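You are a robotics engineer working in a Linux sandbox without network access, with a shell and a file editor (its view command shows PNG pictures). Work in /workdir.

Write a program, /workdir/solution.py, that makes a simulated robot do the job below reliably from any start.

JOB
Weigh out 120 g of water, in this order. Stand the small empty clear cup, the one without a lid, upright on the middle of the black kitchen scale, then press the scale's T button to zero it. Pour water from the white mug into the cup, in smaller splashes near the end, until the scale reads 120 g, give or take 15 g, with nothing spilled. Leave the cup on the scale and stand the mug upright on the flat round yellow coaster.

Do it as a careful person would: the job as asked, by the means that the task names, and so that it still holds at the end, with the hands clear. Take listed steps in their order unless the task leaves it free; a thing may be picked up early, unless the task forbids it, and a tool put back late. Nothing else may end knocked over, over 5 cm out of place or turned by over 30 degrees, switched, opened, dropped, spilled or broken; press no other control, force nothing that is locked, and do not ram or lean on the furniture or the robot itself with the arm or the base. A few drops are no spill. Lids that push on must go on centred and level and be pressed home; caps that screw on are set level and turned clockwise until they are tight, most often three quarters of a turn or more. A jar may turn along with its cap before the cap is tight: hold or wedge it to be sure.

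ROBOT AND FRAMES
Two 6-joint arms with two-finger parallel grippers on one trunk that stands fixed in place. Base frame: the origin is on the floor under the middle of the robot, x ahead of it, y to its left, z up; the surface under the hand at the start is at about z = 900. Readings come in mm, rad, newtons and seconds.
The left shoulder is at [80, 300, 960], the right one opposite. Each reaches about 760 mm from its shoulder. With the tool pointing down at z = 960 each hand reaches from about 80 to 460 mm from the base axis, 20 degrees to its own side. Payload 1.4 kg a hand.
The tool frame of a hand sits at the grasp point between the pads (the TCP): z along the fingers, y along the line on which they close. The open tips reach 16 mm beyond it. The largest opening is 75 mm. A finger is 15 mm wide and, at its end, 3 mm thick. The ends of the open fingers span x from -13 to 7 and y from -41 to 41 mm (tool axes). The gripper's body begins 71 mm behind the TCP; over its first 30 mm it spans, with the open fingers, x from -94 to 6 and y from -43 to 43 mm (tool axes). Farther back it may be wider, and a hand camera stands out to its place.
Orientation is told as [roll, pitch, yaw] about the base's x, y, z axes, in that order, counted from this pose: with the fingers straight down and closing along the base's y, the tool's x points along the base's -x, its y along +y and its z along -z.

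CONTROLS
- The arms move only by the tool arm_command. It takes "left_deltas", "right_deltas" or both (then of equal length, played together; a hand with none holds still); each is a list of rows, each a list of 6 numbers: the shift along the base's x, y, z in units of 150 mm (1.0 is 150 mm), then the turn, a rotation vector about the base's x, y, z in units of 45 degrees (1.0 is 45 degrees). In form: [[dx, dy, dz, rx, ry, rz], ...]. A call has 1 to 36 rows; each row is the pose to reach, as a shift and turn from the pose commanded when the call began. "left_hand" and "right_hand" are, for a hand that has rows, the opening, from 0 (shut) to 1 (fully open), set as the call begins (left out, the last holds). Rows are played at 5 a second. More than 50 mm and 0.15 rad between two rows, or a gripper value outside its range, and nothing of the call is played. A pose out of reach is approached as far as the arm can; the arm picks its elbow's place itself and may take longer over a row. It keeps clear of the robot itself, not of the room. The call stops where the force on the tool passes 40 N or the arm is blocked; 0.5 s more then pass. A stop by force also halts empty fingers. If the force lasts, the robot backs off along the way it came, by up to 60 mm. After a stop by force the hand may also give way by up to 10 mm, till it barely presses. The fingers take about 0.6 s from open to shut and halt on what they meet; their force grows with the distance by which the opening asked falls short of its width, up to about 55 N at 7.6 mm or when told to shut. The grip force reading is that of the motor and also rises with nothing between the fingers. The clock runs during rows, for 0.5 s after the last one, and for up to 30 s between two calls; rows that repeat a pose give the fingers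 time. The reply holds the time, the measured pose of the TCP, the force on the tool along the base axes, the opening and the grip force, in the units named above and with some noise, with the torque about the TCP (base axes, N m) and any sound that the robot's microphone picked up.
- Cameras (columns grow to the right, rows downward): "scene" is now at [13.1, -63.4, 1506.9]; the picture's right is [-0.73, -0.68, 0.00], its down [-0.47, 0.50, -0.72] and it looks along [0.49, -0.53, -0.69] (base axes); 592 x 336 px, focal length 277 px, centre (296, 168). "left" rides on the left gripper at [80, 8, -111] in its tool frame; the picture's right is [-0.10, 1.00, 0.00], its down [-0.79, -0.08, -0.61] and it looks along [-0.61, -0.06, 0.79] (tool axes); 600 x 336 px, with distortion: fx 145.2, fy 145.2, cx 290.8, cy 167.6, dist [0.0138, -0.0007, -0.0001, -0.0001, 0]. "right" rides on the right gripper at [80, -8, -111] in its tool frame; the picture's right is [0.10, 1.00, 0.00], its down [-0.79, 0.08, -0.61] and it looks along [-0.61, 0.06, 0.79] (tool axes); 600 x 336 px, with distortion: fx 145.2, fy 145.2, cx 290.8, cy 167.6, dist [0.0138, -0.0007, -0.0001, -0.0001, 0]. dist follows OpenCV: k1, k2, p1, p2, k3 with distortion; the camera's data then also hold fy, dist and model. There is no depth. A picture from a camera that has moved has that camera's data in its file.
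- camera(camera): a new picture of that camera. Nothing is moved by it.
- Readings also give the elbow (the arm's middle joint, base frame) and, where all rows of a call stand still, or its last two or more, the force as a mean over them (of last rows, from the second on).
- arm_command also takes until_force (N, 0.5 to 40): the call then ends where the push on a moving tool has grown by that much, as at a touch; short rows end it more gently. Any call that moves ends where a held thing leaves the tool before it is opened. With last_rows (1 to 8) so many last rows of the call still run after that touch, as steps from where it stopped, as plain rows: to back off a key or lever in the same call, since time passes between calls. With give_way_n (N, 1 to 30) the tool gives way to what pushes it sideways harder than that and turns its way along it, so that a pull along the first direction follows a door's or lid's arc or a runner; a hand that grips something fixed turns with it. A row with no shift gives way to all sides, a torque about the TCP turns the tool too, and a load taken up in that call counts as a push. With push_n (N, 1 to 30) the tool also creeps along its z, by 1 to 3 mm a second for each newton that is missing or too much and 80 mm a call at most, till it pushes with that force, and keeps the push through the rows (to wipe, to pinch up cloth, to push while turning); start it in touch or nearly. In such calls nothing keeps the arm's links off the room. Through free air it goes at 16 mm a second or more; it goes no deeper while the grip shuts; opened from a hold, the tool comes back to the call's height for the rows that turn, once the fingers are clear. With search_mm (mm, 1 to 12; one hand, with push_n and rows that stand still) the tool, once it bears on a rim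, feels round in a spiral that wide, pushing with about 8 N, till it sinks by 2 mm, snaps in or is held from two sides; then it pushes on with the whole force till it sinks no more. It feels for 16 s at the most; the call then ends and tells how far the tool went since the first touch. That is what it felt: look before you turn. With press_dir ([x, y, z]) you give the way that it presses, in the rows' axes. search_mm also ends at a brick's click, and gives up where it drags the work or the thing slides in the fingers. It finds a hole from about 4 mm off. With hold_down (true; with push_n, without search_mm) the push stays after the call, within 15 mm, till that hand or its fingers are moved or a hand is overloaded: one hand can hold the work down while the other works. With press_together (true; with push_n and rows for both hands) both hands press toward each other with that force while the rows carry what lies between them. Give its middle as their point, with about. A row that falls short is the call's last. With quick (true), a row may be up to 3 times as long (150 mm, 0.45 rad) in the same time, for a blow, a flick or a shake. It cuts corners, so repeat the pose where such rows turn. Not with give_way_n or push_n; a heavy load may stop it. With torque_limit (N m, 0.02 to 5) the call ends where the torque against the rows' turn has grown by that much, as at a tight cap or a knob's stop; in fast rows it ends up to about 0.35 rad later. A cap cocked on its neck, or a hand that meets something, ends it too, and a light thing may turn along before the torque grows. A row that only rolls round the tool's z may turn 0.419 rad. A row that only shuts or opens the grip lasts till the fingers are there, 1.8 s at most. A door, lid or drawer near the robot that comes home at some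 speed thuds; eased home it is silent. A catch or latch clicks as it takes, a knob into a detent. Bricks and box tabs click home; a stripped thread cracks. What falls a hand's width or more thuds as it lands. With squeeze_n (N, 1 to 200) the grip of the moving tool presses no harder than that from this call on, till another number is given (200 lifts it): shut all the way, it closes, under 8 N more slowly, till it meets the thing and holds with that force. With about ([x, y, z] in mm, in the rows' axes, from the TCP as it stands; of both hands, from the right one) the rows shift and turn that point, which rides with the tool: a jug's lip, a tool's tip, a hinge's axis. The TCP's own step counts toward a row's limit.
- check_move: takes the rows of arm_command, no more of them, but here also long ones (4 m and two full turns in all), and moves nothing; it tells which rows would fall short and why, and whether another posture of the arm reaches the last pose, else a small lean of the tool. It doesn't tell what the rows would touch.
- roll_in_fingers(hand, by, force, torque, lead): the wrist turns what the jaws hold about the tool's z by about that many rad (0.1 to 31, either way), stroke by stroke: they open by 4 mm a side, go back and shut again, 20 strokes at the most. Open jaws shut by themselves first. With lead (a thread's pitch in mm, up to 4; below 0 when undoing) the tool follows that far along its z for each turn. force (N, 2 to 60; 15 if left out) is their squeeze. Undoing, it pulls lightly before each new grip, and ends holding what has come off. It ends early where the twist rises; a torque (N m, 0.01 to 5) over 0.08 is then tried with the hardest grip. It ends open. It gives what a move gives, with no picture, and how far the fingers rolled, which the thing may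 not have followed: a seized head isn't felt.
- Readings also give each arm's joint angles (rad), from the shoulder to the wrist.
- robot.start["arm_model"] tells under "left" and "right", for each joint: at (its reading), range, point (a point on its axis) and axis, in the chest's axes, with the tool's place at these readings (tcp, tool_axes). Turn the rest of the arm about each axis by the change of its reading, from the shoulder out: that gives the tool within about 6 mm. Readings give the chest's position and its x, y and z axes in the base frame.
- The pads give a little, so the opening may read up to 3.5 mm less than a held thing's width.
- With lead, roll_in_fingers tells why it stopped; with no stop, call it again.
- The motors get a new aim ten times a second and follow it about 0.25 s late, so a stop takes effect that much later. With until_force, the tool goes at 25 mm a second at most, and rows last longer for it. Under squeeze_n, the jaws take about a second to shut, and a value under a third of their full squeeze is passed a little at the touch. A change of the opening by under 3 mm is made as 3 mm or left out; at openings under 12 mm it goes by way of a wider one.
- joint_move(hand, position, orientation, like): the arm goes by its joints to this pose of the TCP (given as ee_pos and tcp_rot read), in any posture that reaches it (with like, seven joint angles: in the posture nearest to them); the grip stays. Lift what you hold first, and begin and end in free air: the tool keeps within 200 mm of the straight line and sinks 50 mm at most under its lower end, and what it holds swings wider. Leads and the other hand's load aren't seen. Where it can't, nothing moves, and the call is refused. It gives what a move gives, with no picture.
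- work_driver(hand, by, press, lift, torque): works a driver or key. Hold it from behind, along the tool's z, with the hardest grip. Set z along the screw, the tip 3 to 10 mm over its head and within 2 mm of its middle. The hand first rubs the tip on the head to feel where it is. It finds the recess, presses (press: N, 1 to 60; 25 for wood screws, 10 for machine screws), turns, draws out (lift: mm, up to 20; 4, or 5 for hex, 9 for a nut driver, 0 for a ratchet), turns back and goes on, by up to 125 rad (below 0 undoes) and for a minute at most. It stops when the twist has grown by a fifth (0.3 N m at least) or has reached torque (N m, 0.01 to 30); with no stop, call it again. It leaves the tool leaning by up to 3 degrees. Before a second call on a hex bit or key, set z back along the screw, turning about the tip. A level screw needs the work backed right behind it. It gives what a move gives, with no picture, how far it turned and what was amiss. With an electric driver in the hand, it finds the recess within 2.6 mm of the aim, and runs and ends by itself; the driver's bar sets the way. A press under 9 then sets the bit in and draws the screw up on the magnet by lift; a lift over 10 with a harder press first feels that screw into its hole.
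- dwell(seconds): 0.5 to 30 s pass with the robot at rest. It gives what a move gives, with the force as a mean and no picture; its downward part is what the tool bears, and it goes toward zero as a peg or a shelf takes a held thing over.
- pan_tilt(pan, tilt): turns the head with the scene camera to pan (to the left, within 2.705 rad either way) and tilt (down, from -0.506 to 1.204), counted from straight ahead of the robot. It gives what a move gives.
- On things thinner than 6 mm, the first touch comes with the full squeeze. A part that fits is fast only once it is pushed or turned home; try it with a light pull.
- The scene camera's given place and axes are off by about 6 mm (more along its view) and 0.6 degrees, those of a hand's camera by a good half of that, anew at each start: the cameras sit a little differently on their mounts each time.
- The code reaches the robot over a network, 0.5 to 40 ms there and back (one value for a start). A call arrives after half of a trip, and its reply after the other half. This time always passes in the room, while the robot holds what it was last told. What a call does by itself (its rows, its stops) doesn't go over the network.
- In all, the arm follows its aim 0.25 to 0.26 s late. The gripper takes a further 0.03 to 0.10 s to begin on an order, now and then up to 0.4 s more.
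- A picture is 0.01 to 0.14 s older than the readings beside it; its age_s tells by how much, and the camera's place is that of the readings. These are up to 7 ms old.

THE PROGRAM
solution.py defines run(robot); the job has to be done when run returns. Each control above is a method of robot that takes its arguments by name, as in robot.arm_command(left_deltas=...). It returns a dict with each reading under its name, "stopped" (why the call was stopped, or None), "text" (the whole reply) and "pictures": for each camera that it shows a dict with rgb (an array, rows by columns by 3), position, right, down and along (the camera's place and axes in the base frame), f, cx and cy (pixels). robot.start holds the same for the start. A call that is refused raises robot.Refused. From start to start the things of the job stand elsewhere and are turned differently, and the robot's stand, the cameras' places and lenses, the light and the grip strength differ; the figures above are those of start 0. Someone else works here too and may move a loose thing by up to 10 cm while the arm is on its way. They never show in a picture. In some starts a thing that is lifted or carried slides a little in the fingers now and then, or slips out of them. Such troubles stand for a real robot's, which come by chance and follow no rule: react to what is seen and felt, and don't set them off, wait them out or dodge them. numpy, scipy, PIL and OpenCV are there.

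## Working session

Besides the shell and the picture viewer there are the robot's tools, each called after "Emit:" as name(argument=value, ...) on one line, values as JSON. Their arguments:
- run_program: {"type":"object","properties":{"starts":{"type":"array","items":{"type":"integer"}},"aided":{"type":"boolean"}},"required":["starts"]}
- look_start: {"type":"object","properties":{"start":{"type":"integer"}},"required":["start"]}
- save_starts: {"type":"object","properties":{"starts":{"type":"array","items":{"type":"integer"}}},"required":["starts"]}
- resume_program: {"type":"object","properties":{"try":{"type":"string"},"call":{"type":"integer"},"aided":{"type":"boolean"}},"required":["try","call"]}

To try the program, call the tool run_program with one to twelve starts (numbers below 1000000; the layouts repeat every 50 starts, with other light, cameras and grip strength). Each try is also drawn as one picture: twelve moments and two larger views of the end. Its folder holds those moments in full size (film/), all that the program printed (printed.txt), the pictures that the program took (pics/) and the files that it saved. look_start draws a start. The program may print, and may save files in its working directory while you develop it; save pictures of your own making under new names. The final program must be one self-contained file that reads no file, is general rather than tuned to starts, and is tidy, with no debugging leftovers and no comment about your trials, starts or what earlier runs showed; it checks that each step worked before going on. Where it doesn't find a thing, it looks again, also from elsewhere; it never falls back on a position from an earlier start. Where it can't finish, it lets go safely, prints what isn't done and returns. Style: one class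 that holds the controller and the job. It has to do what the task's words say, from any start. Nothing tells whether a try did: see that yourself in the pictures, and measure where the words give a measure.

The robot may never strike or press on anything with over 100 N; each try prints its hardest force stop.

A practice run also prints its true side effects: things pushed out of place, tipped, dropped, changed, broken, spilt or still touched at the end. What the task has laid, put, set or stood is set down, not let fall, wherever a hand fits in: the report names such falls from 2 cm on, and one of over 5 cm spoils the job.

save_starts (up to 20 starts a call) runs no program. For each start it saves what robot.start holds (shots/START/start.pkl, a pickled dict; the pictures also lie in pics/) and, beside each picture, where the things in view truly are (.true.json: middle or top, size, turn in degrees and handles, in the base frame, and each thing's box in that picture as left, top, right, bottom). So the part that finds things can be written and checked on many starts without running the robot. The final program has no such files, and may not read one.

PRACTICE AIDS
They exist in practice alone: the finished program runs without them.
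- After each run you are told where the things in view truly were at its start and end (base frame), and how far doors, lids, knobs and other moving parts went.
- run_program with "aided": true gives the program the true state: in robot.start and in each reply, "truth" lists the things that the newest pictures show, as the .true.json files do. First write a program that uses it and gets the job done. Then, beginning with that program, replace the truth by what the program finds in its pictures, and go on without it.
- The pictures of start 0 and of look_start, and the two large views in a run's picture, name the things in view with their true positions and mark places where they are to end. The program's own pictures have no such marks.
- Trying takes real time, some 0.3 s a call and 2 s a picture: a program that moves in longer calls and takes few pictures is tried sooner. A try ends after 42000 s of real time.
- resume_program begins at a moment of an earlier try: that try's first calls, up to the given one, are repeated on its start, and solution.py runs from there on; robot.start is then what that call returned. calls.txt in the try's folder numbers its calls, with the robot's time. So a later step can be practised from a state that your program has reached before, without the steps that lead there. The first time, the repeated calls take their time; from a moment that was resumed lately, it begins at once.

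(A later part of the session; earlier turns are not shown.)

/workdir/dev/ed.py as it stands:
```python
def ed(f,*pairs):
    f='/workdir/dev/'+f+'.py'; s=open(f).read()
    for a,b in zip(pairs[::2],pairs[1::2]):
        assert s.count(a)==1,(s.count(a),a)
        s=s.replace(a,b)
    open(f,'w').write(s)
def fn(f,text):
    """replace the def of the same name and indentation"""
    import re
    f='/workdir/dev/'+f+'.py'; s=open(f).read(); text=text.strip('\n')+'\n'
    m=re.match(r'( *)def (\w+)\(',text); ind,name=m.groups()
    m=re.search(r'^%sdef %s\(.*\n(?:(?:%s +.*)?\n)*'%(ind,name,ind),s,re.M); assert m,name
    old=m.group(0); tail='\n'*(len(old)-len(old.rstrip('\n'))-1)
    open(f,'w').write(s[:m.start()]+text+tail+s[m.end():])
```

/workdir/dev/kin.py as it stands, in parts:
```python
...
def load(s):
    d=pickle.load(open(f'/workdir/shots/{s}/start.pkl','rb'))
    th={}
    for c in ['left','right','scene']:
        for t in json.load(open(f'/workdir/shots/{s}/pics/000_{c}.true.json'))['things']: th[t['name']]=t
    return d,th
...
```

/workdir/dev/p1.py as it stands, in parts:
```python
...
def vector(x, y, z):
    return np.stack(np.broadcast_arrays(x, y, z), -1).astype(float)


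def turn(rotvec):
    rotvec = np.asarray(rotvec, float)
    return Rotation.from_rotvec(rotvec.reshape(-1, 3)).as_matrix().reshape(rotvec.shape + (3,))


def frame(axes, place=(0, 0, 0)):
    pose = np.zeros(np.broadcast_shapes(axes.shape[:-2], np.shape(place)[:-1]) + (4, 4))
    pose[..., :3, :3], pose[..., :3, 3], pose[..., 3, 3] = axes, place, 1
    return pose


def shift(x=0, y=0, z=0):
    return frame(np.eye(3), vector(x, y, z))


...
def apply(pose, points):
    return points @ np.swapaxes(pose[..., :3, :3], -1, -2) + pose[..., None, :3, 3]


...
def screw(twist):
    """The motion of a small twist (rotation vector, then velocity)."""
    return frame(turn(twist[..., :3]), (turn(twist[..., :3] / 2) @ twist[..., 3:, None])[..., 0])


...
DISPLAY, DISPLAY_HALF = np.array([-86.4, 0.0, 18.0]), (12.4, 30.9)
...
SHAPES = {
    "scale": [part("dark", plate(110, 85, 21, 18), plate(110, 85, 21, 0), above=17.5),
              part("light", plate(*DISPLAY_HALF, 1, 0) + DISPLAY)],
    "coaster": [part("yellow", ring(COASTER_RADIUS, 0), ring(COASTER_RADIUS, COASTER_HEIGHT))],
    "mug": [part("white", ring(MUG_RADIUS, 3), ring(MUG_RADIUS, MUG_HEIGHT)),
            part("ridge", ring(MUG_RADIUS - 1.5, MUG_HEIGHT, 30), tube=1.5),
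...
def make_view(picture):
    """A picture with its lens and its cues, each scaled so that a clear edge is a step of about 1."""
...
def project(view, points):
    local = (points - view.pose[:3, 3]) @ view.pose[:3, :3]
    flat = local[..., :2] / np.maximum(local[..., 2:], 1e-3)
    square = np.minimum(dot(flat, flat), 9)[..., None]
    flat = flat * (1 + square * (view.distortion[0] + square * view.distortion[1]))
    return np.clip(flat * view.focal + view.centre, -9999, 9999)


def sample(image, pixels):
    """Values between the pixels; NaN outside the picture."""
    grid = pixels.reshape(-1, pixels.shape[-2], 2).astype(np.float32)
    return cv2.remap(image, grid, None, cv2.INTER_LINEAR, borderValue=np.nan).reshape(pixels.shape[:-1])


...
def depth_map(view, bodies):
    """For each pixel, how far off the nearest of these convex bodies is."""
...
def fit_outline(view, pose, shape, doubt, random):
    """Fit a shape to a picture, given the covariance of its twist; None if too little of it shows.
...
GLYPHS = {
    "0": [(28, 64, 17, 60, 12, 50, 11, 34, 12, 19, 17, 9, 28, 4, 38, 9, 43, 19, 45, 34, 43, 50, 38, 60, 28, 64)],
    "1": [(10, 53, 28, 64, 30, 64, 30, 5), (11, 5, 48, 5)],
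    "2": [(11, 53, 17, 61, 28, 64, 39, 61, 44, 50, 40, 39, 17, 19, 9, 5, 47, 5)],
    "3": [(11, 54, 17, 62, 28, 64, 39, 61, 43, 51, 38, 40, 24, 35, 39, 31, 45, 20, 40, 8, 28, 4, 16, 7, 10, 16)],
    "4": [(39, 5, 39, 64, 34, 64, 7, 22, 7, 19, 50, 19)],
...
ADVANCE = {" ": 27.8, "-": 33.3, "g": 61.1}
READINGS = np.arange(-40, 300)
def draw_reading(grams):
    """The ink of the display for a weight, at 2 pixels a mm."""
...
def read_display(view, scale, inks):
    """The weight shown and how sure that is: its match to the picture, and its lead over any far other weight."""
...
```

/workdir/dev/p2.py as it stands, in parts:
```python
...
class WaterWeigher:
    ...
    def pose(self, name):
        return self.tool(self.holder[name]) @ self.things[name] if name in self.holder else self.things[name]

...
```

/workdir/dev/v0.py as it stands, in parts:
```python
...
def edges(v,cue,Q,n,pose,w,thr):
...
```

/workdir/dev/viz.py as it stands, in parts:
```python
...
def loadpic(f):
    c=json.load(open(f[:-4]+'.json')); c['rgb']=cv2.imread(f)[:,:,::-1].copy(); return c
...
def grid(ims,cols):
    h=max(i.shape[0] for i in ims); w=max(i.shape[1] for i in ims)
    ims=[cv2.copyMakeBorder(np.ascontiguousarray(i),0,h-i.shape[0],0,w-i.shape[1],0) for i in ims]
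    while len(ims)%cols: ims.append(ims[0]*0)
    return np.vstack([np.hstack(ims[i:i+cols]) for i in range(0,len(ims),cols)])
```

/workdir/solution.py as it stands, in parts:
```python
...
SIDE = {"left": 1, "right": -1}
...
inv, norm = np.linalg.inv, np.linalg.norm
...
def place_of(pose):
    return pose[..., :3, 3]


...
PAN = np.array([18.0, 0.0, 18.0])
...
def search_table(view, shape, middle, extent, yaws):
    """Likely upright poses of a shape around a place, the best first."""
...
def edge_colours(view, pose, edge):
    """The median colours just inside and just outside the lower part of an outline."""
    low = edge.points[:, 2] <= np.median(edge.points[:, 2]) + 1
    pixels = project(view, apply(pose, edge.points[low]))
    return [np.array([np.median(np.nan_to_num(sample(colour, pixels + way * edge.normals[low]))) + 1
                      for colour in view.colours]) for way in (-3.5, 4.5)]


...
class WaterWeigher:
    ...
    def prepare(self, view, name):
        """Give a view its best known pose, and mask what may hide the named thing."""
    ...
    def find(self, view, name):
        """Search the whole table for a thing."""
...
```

View /tmp/m.png

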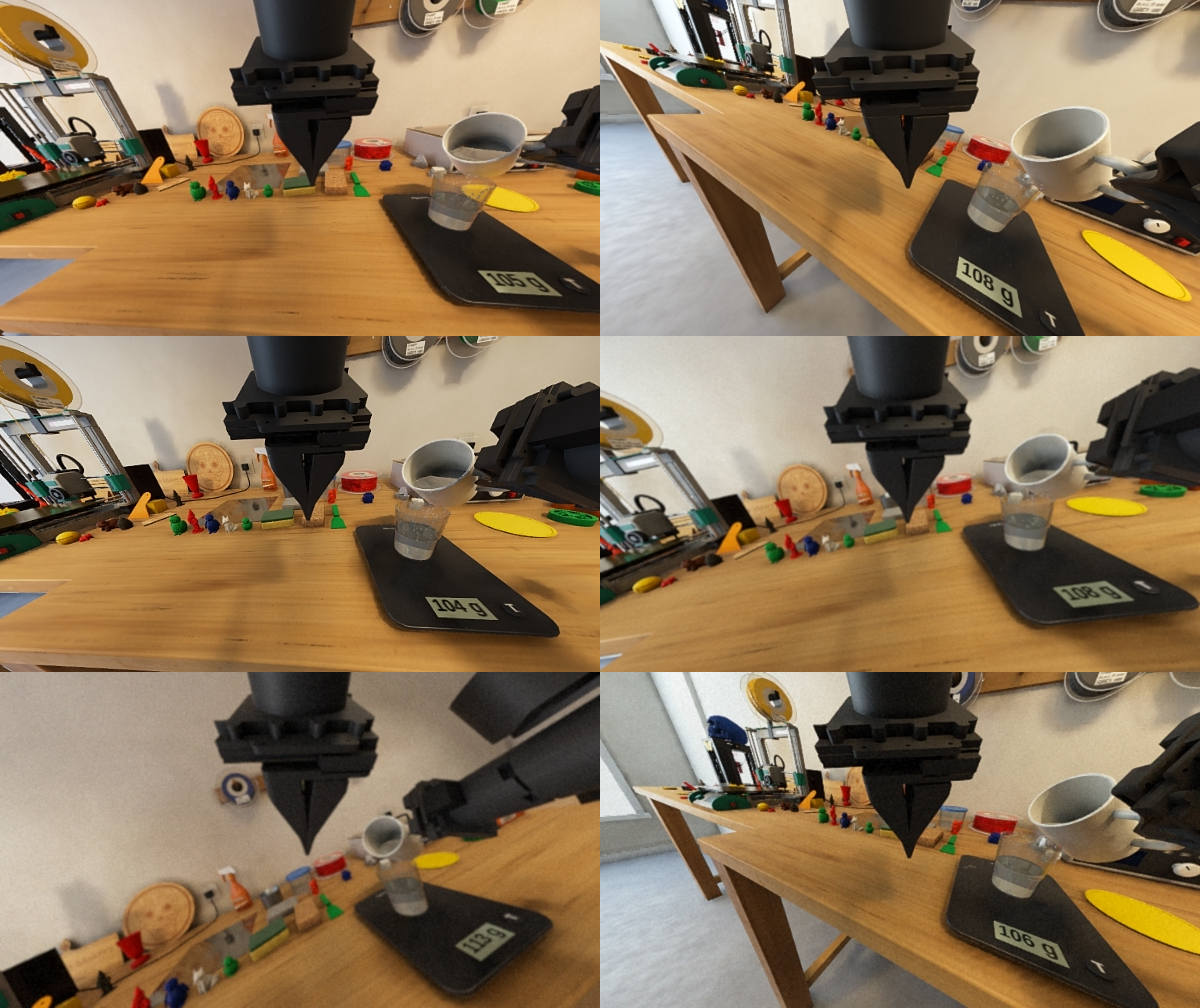

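```bash
cd /workdir && cat > dev/ocr.py <<'E'
import glob,cv2,numpy as np,sys
from viz import grid,loadpic
from p1 import *
def display_pose(f):
    c=loadpic(f); v=make_view(c); v.pose=v.told; v.depth=depth_map(v,[])
    r,g,b=[cv2.GaussianBlur(x,(0,0),0.8) for x in v.colours]
    m=np.uint8((g>75)&(g>0.93*r)&(g>1.08*b)&(g<1.25*r)&(g<1.6*b))
    m=cv2.morphologyEx(m,cv2.MORPH_CLOSE,np.ones((5,5),np.uint8))
    cs=cv2.findContours(m,cv2.RETR_EXTERNAL,cv2.CHAIN_APPROX_NONE)[0]
    def sc(cn):
        a=np.zeros_like(m); cv2.fillPoly(a,[cv2.convexHull(cn)],1); ring_=cv2.dilate(a,np.ones((11,11),np.uint8))-cv2.dilate(a,np.ones((5,5),np.uint8))
        return cv2.contourArea(cn)*(np.median(v.grey[ring_>0])<70)
    h=cv2.convexHull(max([x for x in cs if len(x)>30],key=sc))
    for e in np.arange(1,15,.5):
        q=cv2.approxPolyDP(h,e,True)
        if len(q)==4: break
    q=q[:,0].astype(float)
    K=np.array([[v.focal[0],0,v.centre[0]],[0,v.focal[1],v.centre[1]],[0,0,1]]); D=np.r_[v.distortion,0,0]
    P=np.array([(-12.4,-30.9,0),(12.4,-30.9,0),(12.4,30.9,0),(-12.4,30.9,0)]); best=None
    for k in range(4):
      for qq in (q,q[::-1]):
        n,rs,ts,es=cv2.solvePnPGeneric(P,np.roll(qq,k,0).copy(),K,D,flags=cv2.SOLVEPNP_IPPE)
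        for r_,t,e in zip(rs,ts,es):
            T=v.pose@frame(turn(r_.ravel()),t.ravel()); s=e[0]+10*(1-T[2,2])+5*(1-T[0,0])
            if best is None or s<best[0]: best=s,T
    S=best[1]@shift(*-DISPLAY)
    for _ in range(2):
        fit=fit_outline(v,S,SHAPES['scale'][1:],np.diag([3e-4]*3+[4]*3),np.random.default_rng(0)); S=S@screw(fit.twist)
    return v,S
def face(v,S):
    across, down = np.meshgrid((np.arange(124) - 61.5) / 2, (np.arange(50) - 24.5) / 2)
    return np.nan_to_num(sample(v.grey, project(v, apply(S, vector(-down, -across, 0) + DISPLAY))))
E
./py - <<'E'
from ocr import *
ims=[]
for s,g in zip((4,6,13,16,22,32),(105,108,104,108,113,106)):
    fs=sorted(glob.glob(f'runs/017_start{s}/pics/*left.png'))
    v,S=display_pose(fs[-18]); F=face(v,S)
    ims.append(cv2.resize(np.uint8(np.vstack([F*1.3,255-255*draw_reading(g)]).clip(0,255)),None,fx=4,fy=4,interpolation=cv2.INTER_CUBIC))
cv2.imwrite('/tmp/m.png',grid(ims,3))
E
```

```text
(no output)
```

View /tmp/m.png

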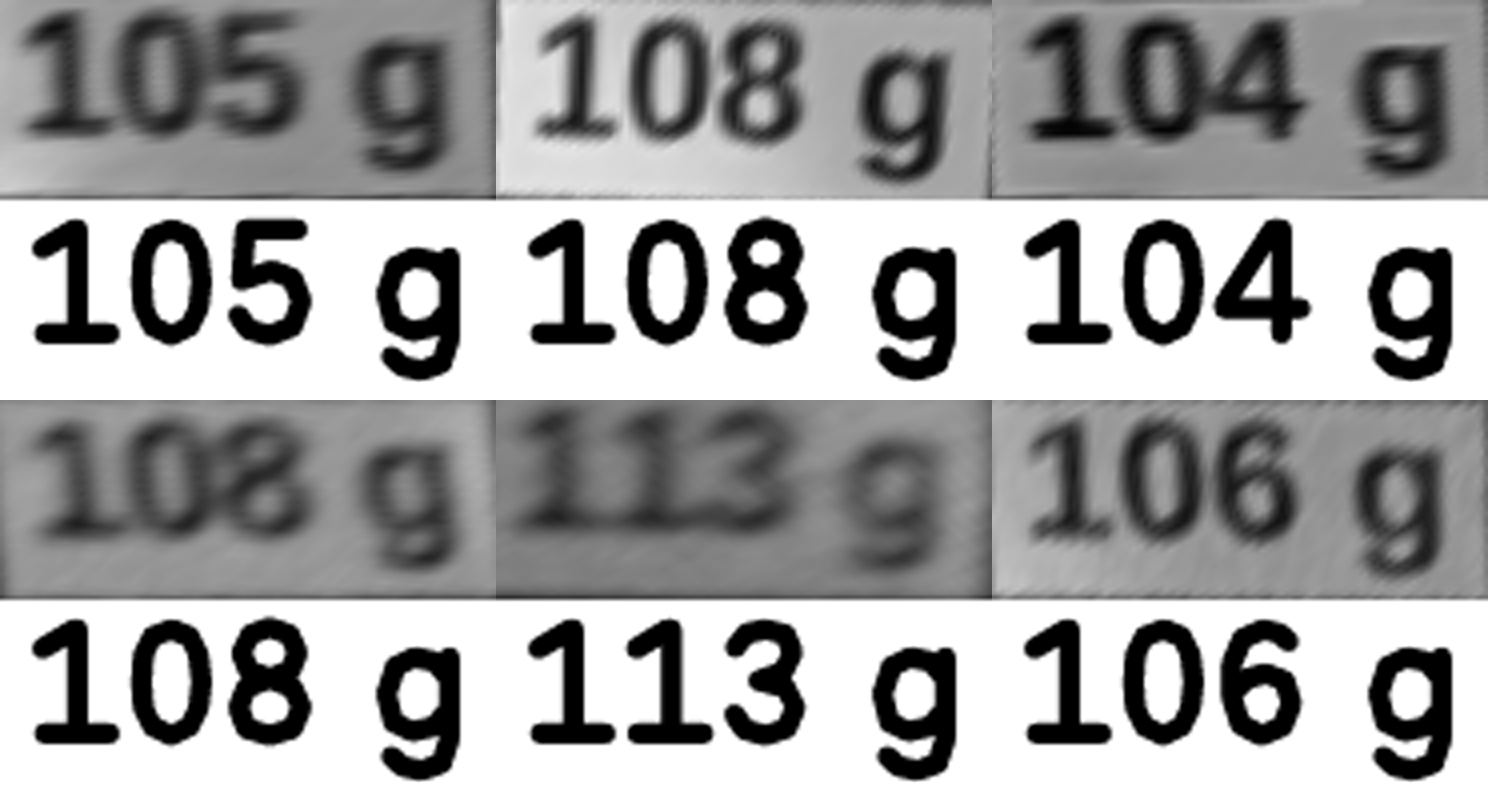

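```bash
cd /workdir; ./py - <<'E'
from ocr import *
inks=[cv2.GaussianBlur(draw_reading(g),(0,0),2.0) for g in READINGS]
for s,g in zip((4,6,13,16,22,32),(105,108,104,108,113,106)):
    fs=sorted(glob.glob(f'runs/017_start{s}/pics/*left.png'))
    out=[]
    for f in fs[-27::3]:
        try:
            v,S=display_pose(f); r=read_display(v,S,inks); out.append('%d/%.2f/%.2f'%(r.grams,r.match,r.lead))
        except Exception as e: out.append('x')
    print(s,g,*out)
E
```

```text
4 105 105/0.92/0.03 105/0.91/0.03 105/0.90/0.03 105/0.94/0.03 105/0.92/0.03 105/0.90/0.03 105/0.93/0.03 105/0.87/0.03 105/0.87/0.03
6 108 174/0.12/0.02 x x 108/0.80/0.01 108/0.78/0.01 108/0.83/0.02 108/0.87/0.02 108/0.81/0.02 108/0.85/0.02
13 104 104/0.85/0.02 104/0.85/0.03 104/0.82/0.03 104/0.92/0.02 104/0.88/0.03 104/0.92/0.03 104/0.90/0.03 104/0.86/0.02 104/0.88/0.03
16 108 108/0.87/0.02 108/0.91/0.02 108/0.91/0.03 108/0.89/0.02 108/0.86/0.01 x 108/0.92/0.02 108/0.92/0.03 108/0.93/0.03
22 113 -17/0.35/0.00 113/0.85/0.02 113/0.86/0.02 113/0.87/0.04 113/0.89/0.03 113/0.90/0.03 113/0.93/0.05 113/0.91/0.06 113/0.85/0.05
32 106 106/0.92/0.03 106/0.87/0.03 106/0.84/0.02 106/0.87/0.03 106/0.84/0.02 106/0.85/0.02 106/0.91/0.03 106/0.88/0.02 106/0.90/0.02
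```

```bash
cd /workdir && cat dev/p1.py dev/p2.py dev/p3.py | diff - <(head -1322 solution.py) && echo same; ls runs/017_start13/ | grep -v jpg; grep -n "READINGS\|size = " solution.py; sed -n 105,130p runs/017_start13/calls.txt | cut -c1-200; cat py; ls dev
```

```text
same
calls.txt
film
film.png
moves.pkl
pics
printed.txt
solution.py
465:READINGS = np.arange(-40, 300)
474:    size = min(1.76, 450 / pen)
491:    grams = READINGS[match.argmax()]
492:    return SimpleNamespace(grams=int(grams), match=match.max(), lead=match.max() - match[abs(READINGS - grams) > 9].max())
581:        self.inks = [cv2.GaussianBlur(draw_reading(grams), (0, 0), 2.0) for grams in READINGS]
105 135.7 s arm_command
106 135.7 s camera
107 137.2 s dwell
108 137.2 s camera
109 138.4 s dwell
110 138.4 s camera
111 138.6 s camera
112 138.6 s camera
113 138.7 s camera
114 138.7 s camera
115 140.0 s arm_command
116 141.1 s arm_command
117 143.5 s arm_command
118 143.5 s camera
119 145.0 s dwell
120 145.0 s camera
121 146.3 s dwell
122 146.3 s camera
123 147.5 s dwell
124 147.5 s camera
125 148.8 s dwell
126 148.8 s camera
127 150.1 s dwell
128 150.1 s camera
129 151.3 s dwell
130 151.3 s camera
#!/bin/bash
rm -f /tmp/m.png
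PYTHONPATH=/workdir/dev:/workdir:$PYTHONPATH exec python3 "$@"
base.py
cal.py
crop.py
dry.py
dv.py
ed.py
fr.py
kin.py
lint.py
mont.py
mv.py
ocr.py
ov.py
p1.py
p2.py
p3.py
sheet.py
sum.sh
summ.py
v0.py
viz.py
wet.py
wrap.py
```

```bash
cd /workdir && ls runs/017_start13/pics/*left.png | sed -n '12,30p' | xargs -n1 basename | tr '\n' ' '; ./py - <<'E'
from ocr import *
inks=[cv2.GaussianBlur(draw_reading(g),(0,0),2.0) for g in READINGS]
fs=sorted(glob.glob(f'runs/017_start13/pics/*left.png'))
ims=[]
for f in fs[-32:-20]:
    v,S=display_pose(f); r=read_display(v,S,inks); print(f[-12:],r)
    ims.append(cv2.imread(f)[::-1,::-1][100:,250:])
cv2.imwrite('/tmp/m.png',grid(ims,4))
E
```

```text
090_left.png 093_left.png 094_left.png 096_left.png 102_left.png 107_left.png 113_left.png 124_left.png 127_left.png 131_left.png 137_left.png 140_left.png 142_left.png 144_left.png 146_left.png 148_left.png 150_left.png 151_left.png 154_left.png 107_left.png namespace(grams=0, match=np.float32(0.893856), lead=np.float32(0.6067836))
113_left.png namespace(grams=0, match=np.float32(0.9115639), lead=np.float32(0.6068424))
124_left.png namespace(grams=79, match=np.float32(0.87362653), lead=np.float32(0.06419963))
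127_left.png namespace(grams=79, match=np.float32(0.8348637), lead=np.float32(0.03619516))
131_left.png namespace(grams=79, match=np.float32(0.83300215), lead=np.float32(0.0638361))
137_left.png namespace(grams=104, match=np.float32(0.8468323), lead=np.float32(0.0209198))Traceback (most recent call last):
  File "<stdin>", line 6, in <module>
  File "/workdir/dev/ocr.py", line 22, in display_pose
    n,rs,ts,es=cv2.solvePnPGeneric(P,np.roll(qq,k,0).copy(),K,D,flags=cv2.SOLVEPNP_IPPE)
               ~~~~~~~~~~~~~~~~~~~^^^^^^^^^^^^^^^^^^^^^^^^^^^^^^^^^^^^^^^^^^^^^^^^^^^^^^
cv2.error: OpenCV(4.12.0) /io/opencv/modules/calib3d/src/solvepnp.cpp:835: error: (-215:Assertion failed) ( (npoints >= 4) || (npoints == 3 && flags == SOLVEPNP_ITERATIVE && useExtrinsicGuess) || (npoints >= 3 && flags == SOLVEPNP_SQPNP) ) && npoints == std::max(ipoints.checkVector(2, CV_32F), ipoints.checkVector(2, CV_64F)) in function 'solvePnPGeneric'
```

View /tmp/m.png

```text
The path /tmp/m.png does not exist. Please provide a valid path.
```

```bash
cd /workdir && ./py - <<'E'
from ocr import *
inks=[cv2.GaussianBlur(draw_reading(g),(0,0),2.0) for g in READINGS]
D='runs/017_start13/pics/%03d_left.png'
v,S=display_pose(D%113)
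rng=np.random.default_rng(0)
for _ in range(3):
    f=fit_outline(v,S,SHAPES['scale'],np.diag([3e-3]*3+[25]*3),rng); S=S@screw(f.twist); print(f.met,f.hits.mean())
ims=[]
for n in (113,124,127,131,137,140,142,144):
    v=make_view(loadpic(D%n)); v.pose=v.told; v.depth=depth_map(v,[])
    fit=fit_outline(v,S,SHAPES['scale'][1:],np.diag([3e-4]*3+[4]*3),rng)
    print(n,fit and read_display(v,S@screw(fit.twist),inks),read_display(v,S,inks))
    ims.append(cv2.imread(D%n)[::-1,::-1][100:,250:])
cv2.imwrite('/tmp/m.png',grid(ims,4))
E
```

```text
0.8625 0.9197080291970803
0.8625 0.9197080291970803
0.8625 0.9197080291970803
113 namespace(grams=0, match=np.float32(0.94734734), lead=np.float32(0.64433265)) namespace(grams=0, match=np.float32(0.95089555), lead=np.float32(0.6479125))
124 namespace(grams=79, match=np.float32(0.9448126), lead=np.float32(0.064478755)) namespace(grams=79, match=np.float32(0.949491), lead=np.float32(0.06812364))
127 namespace(grams=79, match=np.float32(0.9435632), lead=np.float32(0.06444216)) namespace(grams=79, match=np.float32(0.94734555), lead=np.float32(0.067828))
131 namespace(grams=79, match=np.float32(0.9435067), lead=np.float32(0.064543605)) namespace(grams=79, match=np.float32(0.9466534), lead=np.float32(0.06701589))
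137 namespace(grams=104, match=np.float32(0.759947), lead=np.float32(0.014555216)) namespace(grams=104, match=np.float32(0.7330391), lead=np.float32(0.0055125356))
140 namespace(grams=104, match=np.float32(0.7595051), lead=np.float32(0.01417613)) namespace(grams=104, match=np.float32(0.7333085), lead=np.float32(0.00654459))
142 namespace(grams=104, match=np.float32(0.7595242), lead=np.float32(0.014942944)) namespace(grams=104, match=np.float32(0.7331278), lead=np.float32(0.009185076))
144 namespace(grams=104, match=np.float32(0.76006633), lead=np.float32(0.016376793)) namespace(grams=104, match=np.float32(0.73102427), lead=np.float32(0.0069770217))
```

View /tmp/m.png

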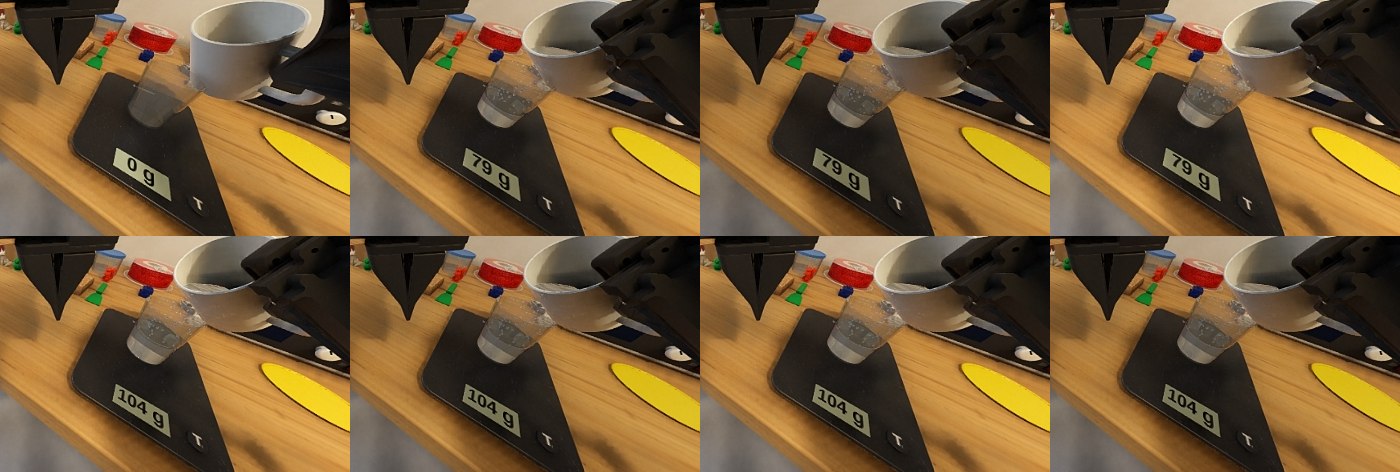

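```bash
cd /workdir && ./py - <<'E'
from ocr import *
import p1
def dr(grams,sx,sy,w=11):
    strokes, pen = [], 0
    for character in f"{grams} g":
        strokes += [np.reshape(stroke, (-1, 2)) + [pen, 0] for stroke in GLYPHS[character]]
        pen += ADVANCE.get(character, 55.6)
    ink = np.zeros((200, 496), np.float32)
    cv2.polylines(ink, [np.int32((stroke - [pen / 2 - 1, 24]) * [sx, -sy] + [248, 100]) for stroke in strokes], False, 1, round(w * sx))
    return cv2.GaussianBlur(cv2.resize(ink, (124, 50), interpolation=cv2.INTER_AREA),(0,0),2.0)
rng=np.random.default_rng(0)
for s,g in zip((4,6,13,16,22,32),(105,108,104,108,113,106)):
    fs=sorted(glob.glob(f'runs/017_start{s}/pics/*left.png'))
    for f in (fs[-18],fs[-9]):
        v,S=display_pose(f)
        for _ in range(3):
            fit=fit_outline(v,S,SHAPES['scale'],np.diag([3e-3]*3+[25]*3),rng); S=S@screw(fit.twist)
        F=face(v,S); paper = cv2.GaussianBlur(cv2.dilate(F, np.ones((31, 15), np.uint8)), (0, 0), 6); dark=1-F/np.maximum(paper,1)
        res=[]
        for sx in np.arange(1.4,1.85,.02):
            for sy in np.arange(1.4,1.85,.04):
                m=cv2.matchTemplate(dark[2:-2,2:-2],dr(g,sx,sy)[4:-4,5:-5],cv2.TM_CCOEFF_NORMED); res.append((m.max(),sx,sy,np.unravel_index(m.argmax(),m.shape)))
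        print(s,g,'%.2f'%fit.hits.mean(),'%.3f %.2f %.2f %s'%max(res))
E
```

```text
4 105 0.73 0.942 1.70 1.76 (np.int64(2), np.int64(3))
4 105 0.91 0.954 1.64 1.68 (np.int64(2), np.int64(3))
6 108 0.90 0.950 1.64 1.68 (np.int64(2), np.int64(3))
6 108 0.89 0.956 1.66 1.68 (np.int64(2), np.int64(2))
13 104 0.89 0.959 1.68 1.72 (np.int64(2), np.int64(2))
13 104 0.91 0.945 1.64 1.68 (np.int64(2), np.int64(3))
16 108 0.55 0.933 1.72 1.72 (np.int64(1), np.int64(5))
16 108 0.91 0.956 1.64 1.68 (np.int64(2), np.int64(2))
22 113 0.68 0.909 1.70 1.68 (np.int64(2), np.int64(5))
22 113 0.66 0.898 1.70 1.68 (np.int64(2), np.int64(5))
32 106 0.91 0.954 1.64 1.68 (np.int64(2), np.int64(3))
32 106 0.88 0.950 1.68 1.68 (np.int64(2), np.int64(2))
```

```bash
cd /workdir && ./py - <<'E'
from ed import *
ed('p1','size = min(1.76, 450 / pen)','size = min(1.76, 425 / pen)')
E
./py - <<'E'
import glob,cv2,numpy as np
from viz import grid
ims=[]
for s,c in zip((4,6,13,16,22,32),((470,170),(430,180),(430,160),(440,160),(395,195),(450,170))):
    fs=sorted(glob.glob(f'runs/017_start{s}/pics/*left.png'))
    im=cv2.imread(fs[-18])[::-1,::-1][c[1]-60:c[1]+60,c[0]-60:c[0]+60]
    im=cv2.resize(im,None,fx=4,fy=4,interpolation=cv2.INTER_CUBIC); cv2.putText(im,str(s),(3,20),0,0.7,(255,0,255),2); ims.append(im)
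cv2.imwrite('/tmp/m.png',grid(ims,3))
E
```

```text
(no output)
```

View /tmp/m.png

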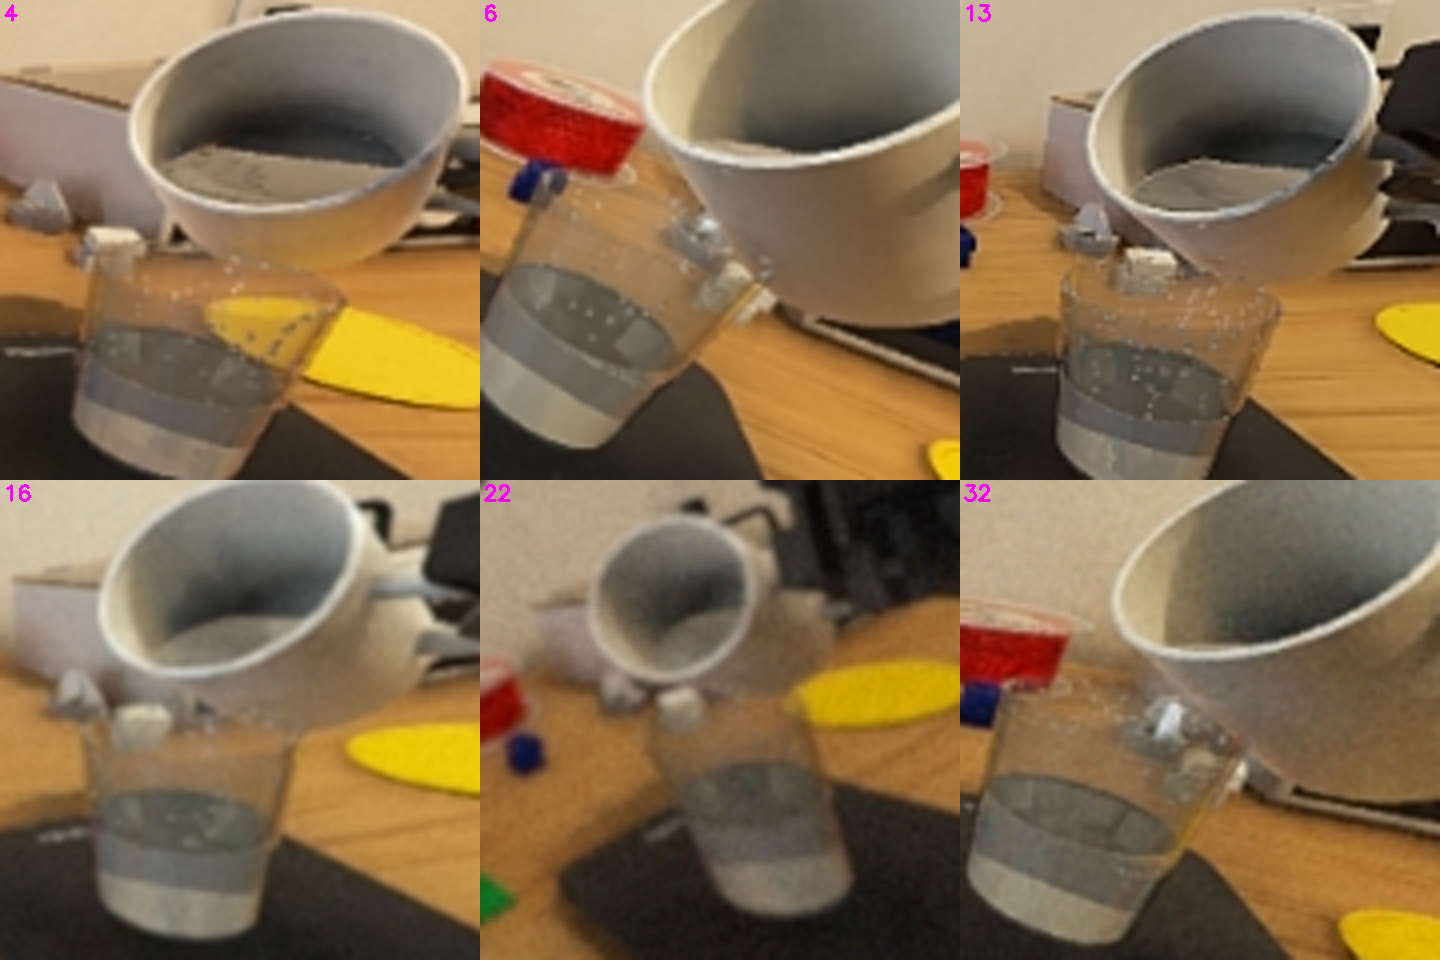

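```bash
cd /workdir; cat dev/ed.py; ./build final; ls runs | tr '\n' ' '; grep -h -A12 'left the tool' runs/*/printed.txt | grep -v '^$' | cut -c1-170 | head -50
```

```text
def ed(f,*pairs):
    f='/workdir/dev/'+f+'.py'; s=open(f).read()
    for a,b in zip(pairs[::2],pairs[1::2]):
        assert s.count(a)==1,(s.count(a),a)
        s=s.replace(a,b)
    open(f,'w').write(s)
def fn(f,text):
    """replace the def of the same name and indentation"""
    import re
    f='/workdir/dev/'+f+'.py'; s=open(f).read(); text=text.strip('\n')+'\n'
    m=re.match(r'( *)def (\w+)\(',text); ind,name=m.groups()
    m=re.search(r'^%sdef %s\(.*\n(?:(?:%s +.*)?\n)*'%(ind,name,ind),s,re.M); assert m,name
    old=m.group(0); tail='\n'*(len(old)-len(old.rstrip('\n'))-1)
    open(f,'w').write(s[:m.start()]+text+tail+s[m.end():])
1322 solution.py
004_start4 005_start4 006_start59 006_start61 006_start72 006_start80 008_start4 009_start4 010_start4 011_start4 011_start9 012_start0 012_start17 012_start30 012_start42 012_start5 012_start9 013_start42 014_start0 014_start1 014_start3 014_start39 014_start40 014_start42 014_start45 014_start5 015_start0 015_start1 015_start3 015_start40 015_start5 016_start0 016_start3 016_start42 017_start13 017_start16 017_start22 017_start32 017_start4 017_start6 !!STOP 157 stopped in row 21 (right hand): the held thing left the tool; the commanded pose is now the measured one
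157 215.2 !!short right [  9.8  -3.6 -53.3] [-4.7  1.7 16.9]
157 215.2 let_go mug ([573.0, -232.0, 955.0], 0, [900.0, 1010.0]) [-3.5, -1.4, -2.2]
160 220.6 set_down ['mug'] -> False 
160 220.6 turn_mug ['right'] -> None 
160 220.6  travel right [ 174. -506. 1070.] az -61 pitch 29 strain 0.00
162 225.0 find ['mug'] -> True [ 592.5 -240.1  900. ]
162 225.0 survey ['scale', 'cup', 'mug', 'coaster'] -> None  sc+100/0 co+100/0 mu-14/4 mu+88/3 cu+77/0 cup[ 2  0 -1] mug[-5 -2  0] yaw+0
162 225.0  travel right [ 446. -219. 1068.] az -8 pitch 59 strain 0.00
166 231.5   look S sc+100/0 co+100/0 mu+100/0 cu+73/0 |R f56[-1.7  2.2 -1. ] sc+80/0 co+98/1 mu+89/0 cu-28/0   E  cup[ 2  0 -1] mug[-4 -2  0] yaw+0
169 233.9   look S sc+100/0 co+100/0 mu+82/0 cu+77/0 |R f60[-1.7  2.3 -1.3] sc-0/0 co+59/0 mu+74/1 cu+46/0   E  cup[ 2  0 -1] mug[-3 -2  0] yaw+0
177 245.3 pick ['mug', 'right', 50, 10.5, 200] -> True gap 10.2 cup[ 2  0 -1] mug[-3 -2  0] tilt 0.0/0 yaw+0
178 245.3  travel left [ 482.  247. 1063.] az 21 pitch 48 strain 0.00
--
!!STOP 263 stopped in row 6 (right hand): the held thing left the tool; the commanded pose is now the measured one
263 328.0 !!short right [125.3 111.2 -31.3] [-1.7  3.5  7.5]
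263 328.0  travel right [ 444. -121.  981.] az 31 pitch 63 strain 0.00
264 330.2 let_go mug ([486.0, -82.0, 955.0], 0, [900.0, 1010.0]) [3.1, 2.0, -0.3]
267 335.5 set_down ['mug'] -> False 
267 335.5  travel left [ 181.  501. 1070.] az 59 pitch 29 strain 0.00
268 339.7  travel right [ 174. -505. 1070.] az -60 pitch 29 strain 0.00
270 344.4 survey ['scale', 'coaster', 'mug', 'cup'] -> None  sc+100/0 co+100/0 mu+92/5 cu+64/0 cup[ 2 -1 -1] mug[  2 -11   0] yaw+31
271 344.4 survey ['scale', 'coaster', 'mug', 'cup'] -> None  sc+100/0 co+100/0 mu+91/0 cu+71/0 cup[ 2  0 -1] mug[  1 -10   0] yaw+31
272 344.4  travel right [ 349.  -67. 1068.] az -2 pitch 59 strain 0.00
275 349.6   look S sc+100/0 co+93/0 cu+79/0 |R f59[-1.1 -2.4  0.4] sc+85/0 co+100/0 mu+83/0 cu-37/0   E  cup[ 2  0 -1] mug[-3  0  0] yaw+0
279 353.1   look S sc+100/0 co+100/0 mu+93/0 cu+71/0 |R f63[-1.1 -2.4  0.5] sc+52/0 co+84/0 mu+74/0 cu+59/0   E  cup[ 2  0 -1] mug[-2  0  0] yaw+0
290 367.8 pick ['mug', 'right', 50, 10.5, 200] -> True gap 10.1 cup[ 2  0 -1] mug[-2 -1  0] tilt 0.0/1 yaw+0
```

```bash
cd /workdir && cat > dev/off.py <<'E'
# offline helper: a WaterWeigher on a saved picture
import pickle,glob,numpy as np,cv2
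from viz import loadpic,grid
from solution import *
class Fake:
    def __init__(s,start): s.start=pickle.load(open(f'/workdir/shots/{start%50}/start.pkl','rb'))
def weigher(start,pic):
    w=WaterWeigher(Fake(start)); w.reading=dict(w.reading)
    for h in SIDE: w.reading[h+'_ee_pos']=[178,504*SIDE[h],1070]; w.reading[h+'_tcp_rot']=[0,-0.52,1.05*SIDE[h]]
    w.facing=0 if start%50 else -45
    v=make_view(loadpic(pic)); v.camera='scene'; return w,v
E
./py - <<'E'
from off import *
for s in (4,6,13,16,22,32):
  fs=sorted(glob.glob(f'runs/017_start{s}/pics/*scene.png'))
  for f in fs[3],fs[-12],fs[-9],fs[-1]:
    w,v=weigher(s,f)
    if not w.find(v,'scale'): print(s,f[-13:],'no scale'); continue
    w.prepare(v,'cup'); S=w.pose('scale'); out=[]
    for merit,pose in search_table(v,SHAPES['cup'],apply(S,PAN[None])[0],80,[0])[:3]:
        fit=fit_outline(v,pose,SHAPES['cup'],np.diag([1e-4,1e-4,0.01,25,25,4]),w.random)
        if not fit: continue
        i,o=edge_colours(v,pose@screw(fit.twist),fit.edges[0])
        out.append('%s m%.2f h%.2f %s %s'%(place_of(inv(S)@pose)[:2].round(),merit,fit.hits.mean(),i.round(),o.round()))
    print(s,f[-13:-10],*out[:2],sep=' | ')
E
```

```text
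4 | 014 | [122. 116.] m0.66 h0.17 [ 66. 130.  39.] [196. 133.  64.] | [  4. -60.] m0.59 h0.13 [50. 42. 34.] [53. 44. 38.]
4 055_scene.png no scale
4 | 074 | [23.  0.] m0.95 h0.81 [78. 67. 57.] [49. 40. 33.] | [122. 116.] m0.67 h0.13 [ 67. 130.  39.] [197. 133.  66.]
4 | 131 | [ 60. -99.] m0.75 h0.34 [73. 60. 48.] [65. 56. 47.] | [ 55. -99.] m0.74 h0.23 [71. 59. 47.] [63. 55. 43.]
6 | 015 | [123. 115.] m0.68 h0.17 [ 84. 144.  45.] [223. 150.  70.] | [-97. -60.] m0.61 h0.23 [61. 52. 41.] [212. 145.  62.]
6 055_scene.png no scale
6 | 078 | [18.  0.] m0.93 h0.72 [91. 79. 66.] [56. 46. 38.] | [123. 115.] m0.65 h0.15 [107. 146.  44.] [222. 150.  70.]
6 | 129 | [3. 0.] m0.81 h0.38 [97. 87. 72.] [47. 39. 34.] | [123. 115.] m0.64 h0.09 [101. 144.  43.] [215. 146.  67.]
13 | 012 | [129. 115.] m0.69 h0.34 [ 70. 129.  39.] [198. 133.  61.] | [  3. -60.] m0.59 h0.17 [51. 41. 33.] [53. 43. 36.]
13 053_scene.png no scale
13 | 073 | [18. -5.] m0.94 h0.66 [80. 69. 56.] [49. 40. 32.] | [123. 115.] m0.68 h0.13 [ 74. 129.  39.] [197. 135.  60.]
13 | 130 | [ 88. -75.] m0.73 h0.43 [77. 64. 48.] [64. 56. 48.] | [ 53. -85.] m0.71 h0.42 [71. 58. 43.] [57. 48. 39.]
16 | 014 | [123. 115.] m0.69 h0.13 [129. 131.  47.] [192. 138.  66.] | [-97. -50.] m0.48 h0.15 [51. 45. 38.] [192. 143.  69.]
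16 | 069 | [28.  0.] m0.90 h0.79 [78. 72. 61.] [42. 36. 31.] | [123. 115.] m0.68 h0.19 [126. 133.  47.] [191. 135.  65.]
16 | 089 | [18. -5.] m0.94 h0.77 [81. 73. 63.] [48. 42. 36.] | [123. 115.] m0.70 h0.15 [131. 131.  47.] [192. 139.  68.]
16 139_scene.png no scale
22 | 014 | [123. 115.] m0.63 h0.11 [126. 117.  38.] [188. 125.  58.] | [-102.   55.] m0.56 h0.21 [51. 41. 32.] [182. 122.  57.]
22 055_scene.png no scale
22 | 074 | [18. -5.] m0.93 h0.75 [76. 65. 51.] [46. 38. 32.] | [123. 115.] m0.62 h0.04 [129. 116.  41.] [188. 124.  57.]
22 122_scene.png no scale
32 | 012 | [128. 115.] m0.64 h0.25 [ 57. 131.  38.] [211. 141.  65.] | [-17. -55.] m0.61 h0.30 [55. 45. 35.] [56. 47. 38.]
32 054_scene.png no scale
32 | 071 | [18.  0.] m0.88 h0.77 [96. 84. 66.] [53. 43. 35.] | [128. 115.] m0.64 h0.25 [ 57. 132.  38.] [211. 141.  64.]
32 | 131 | [  68. -110.] m0.79 h0.30 [71. 58. 42.] [59. 55. 50.] | [  53. -110.] m0.73 h0.32 [72. 60. 44.] [70. 62. 54.]
```

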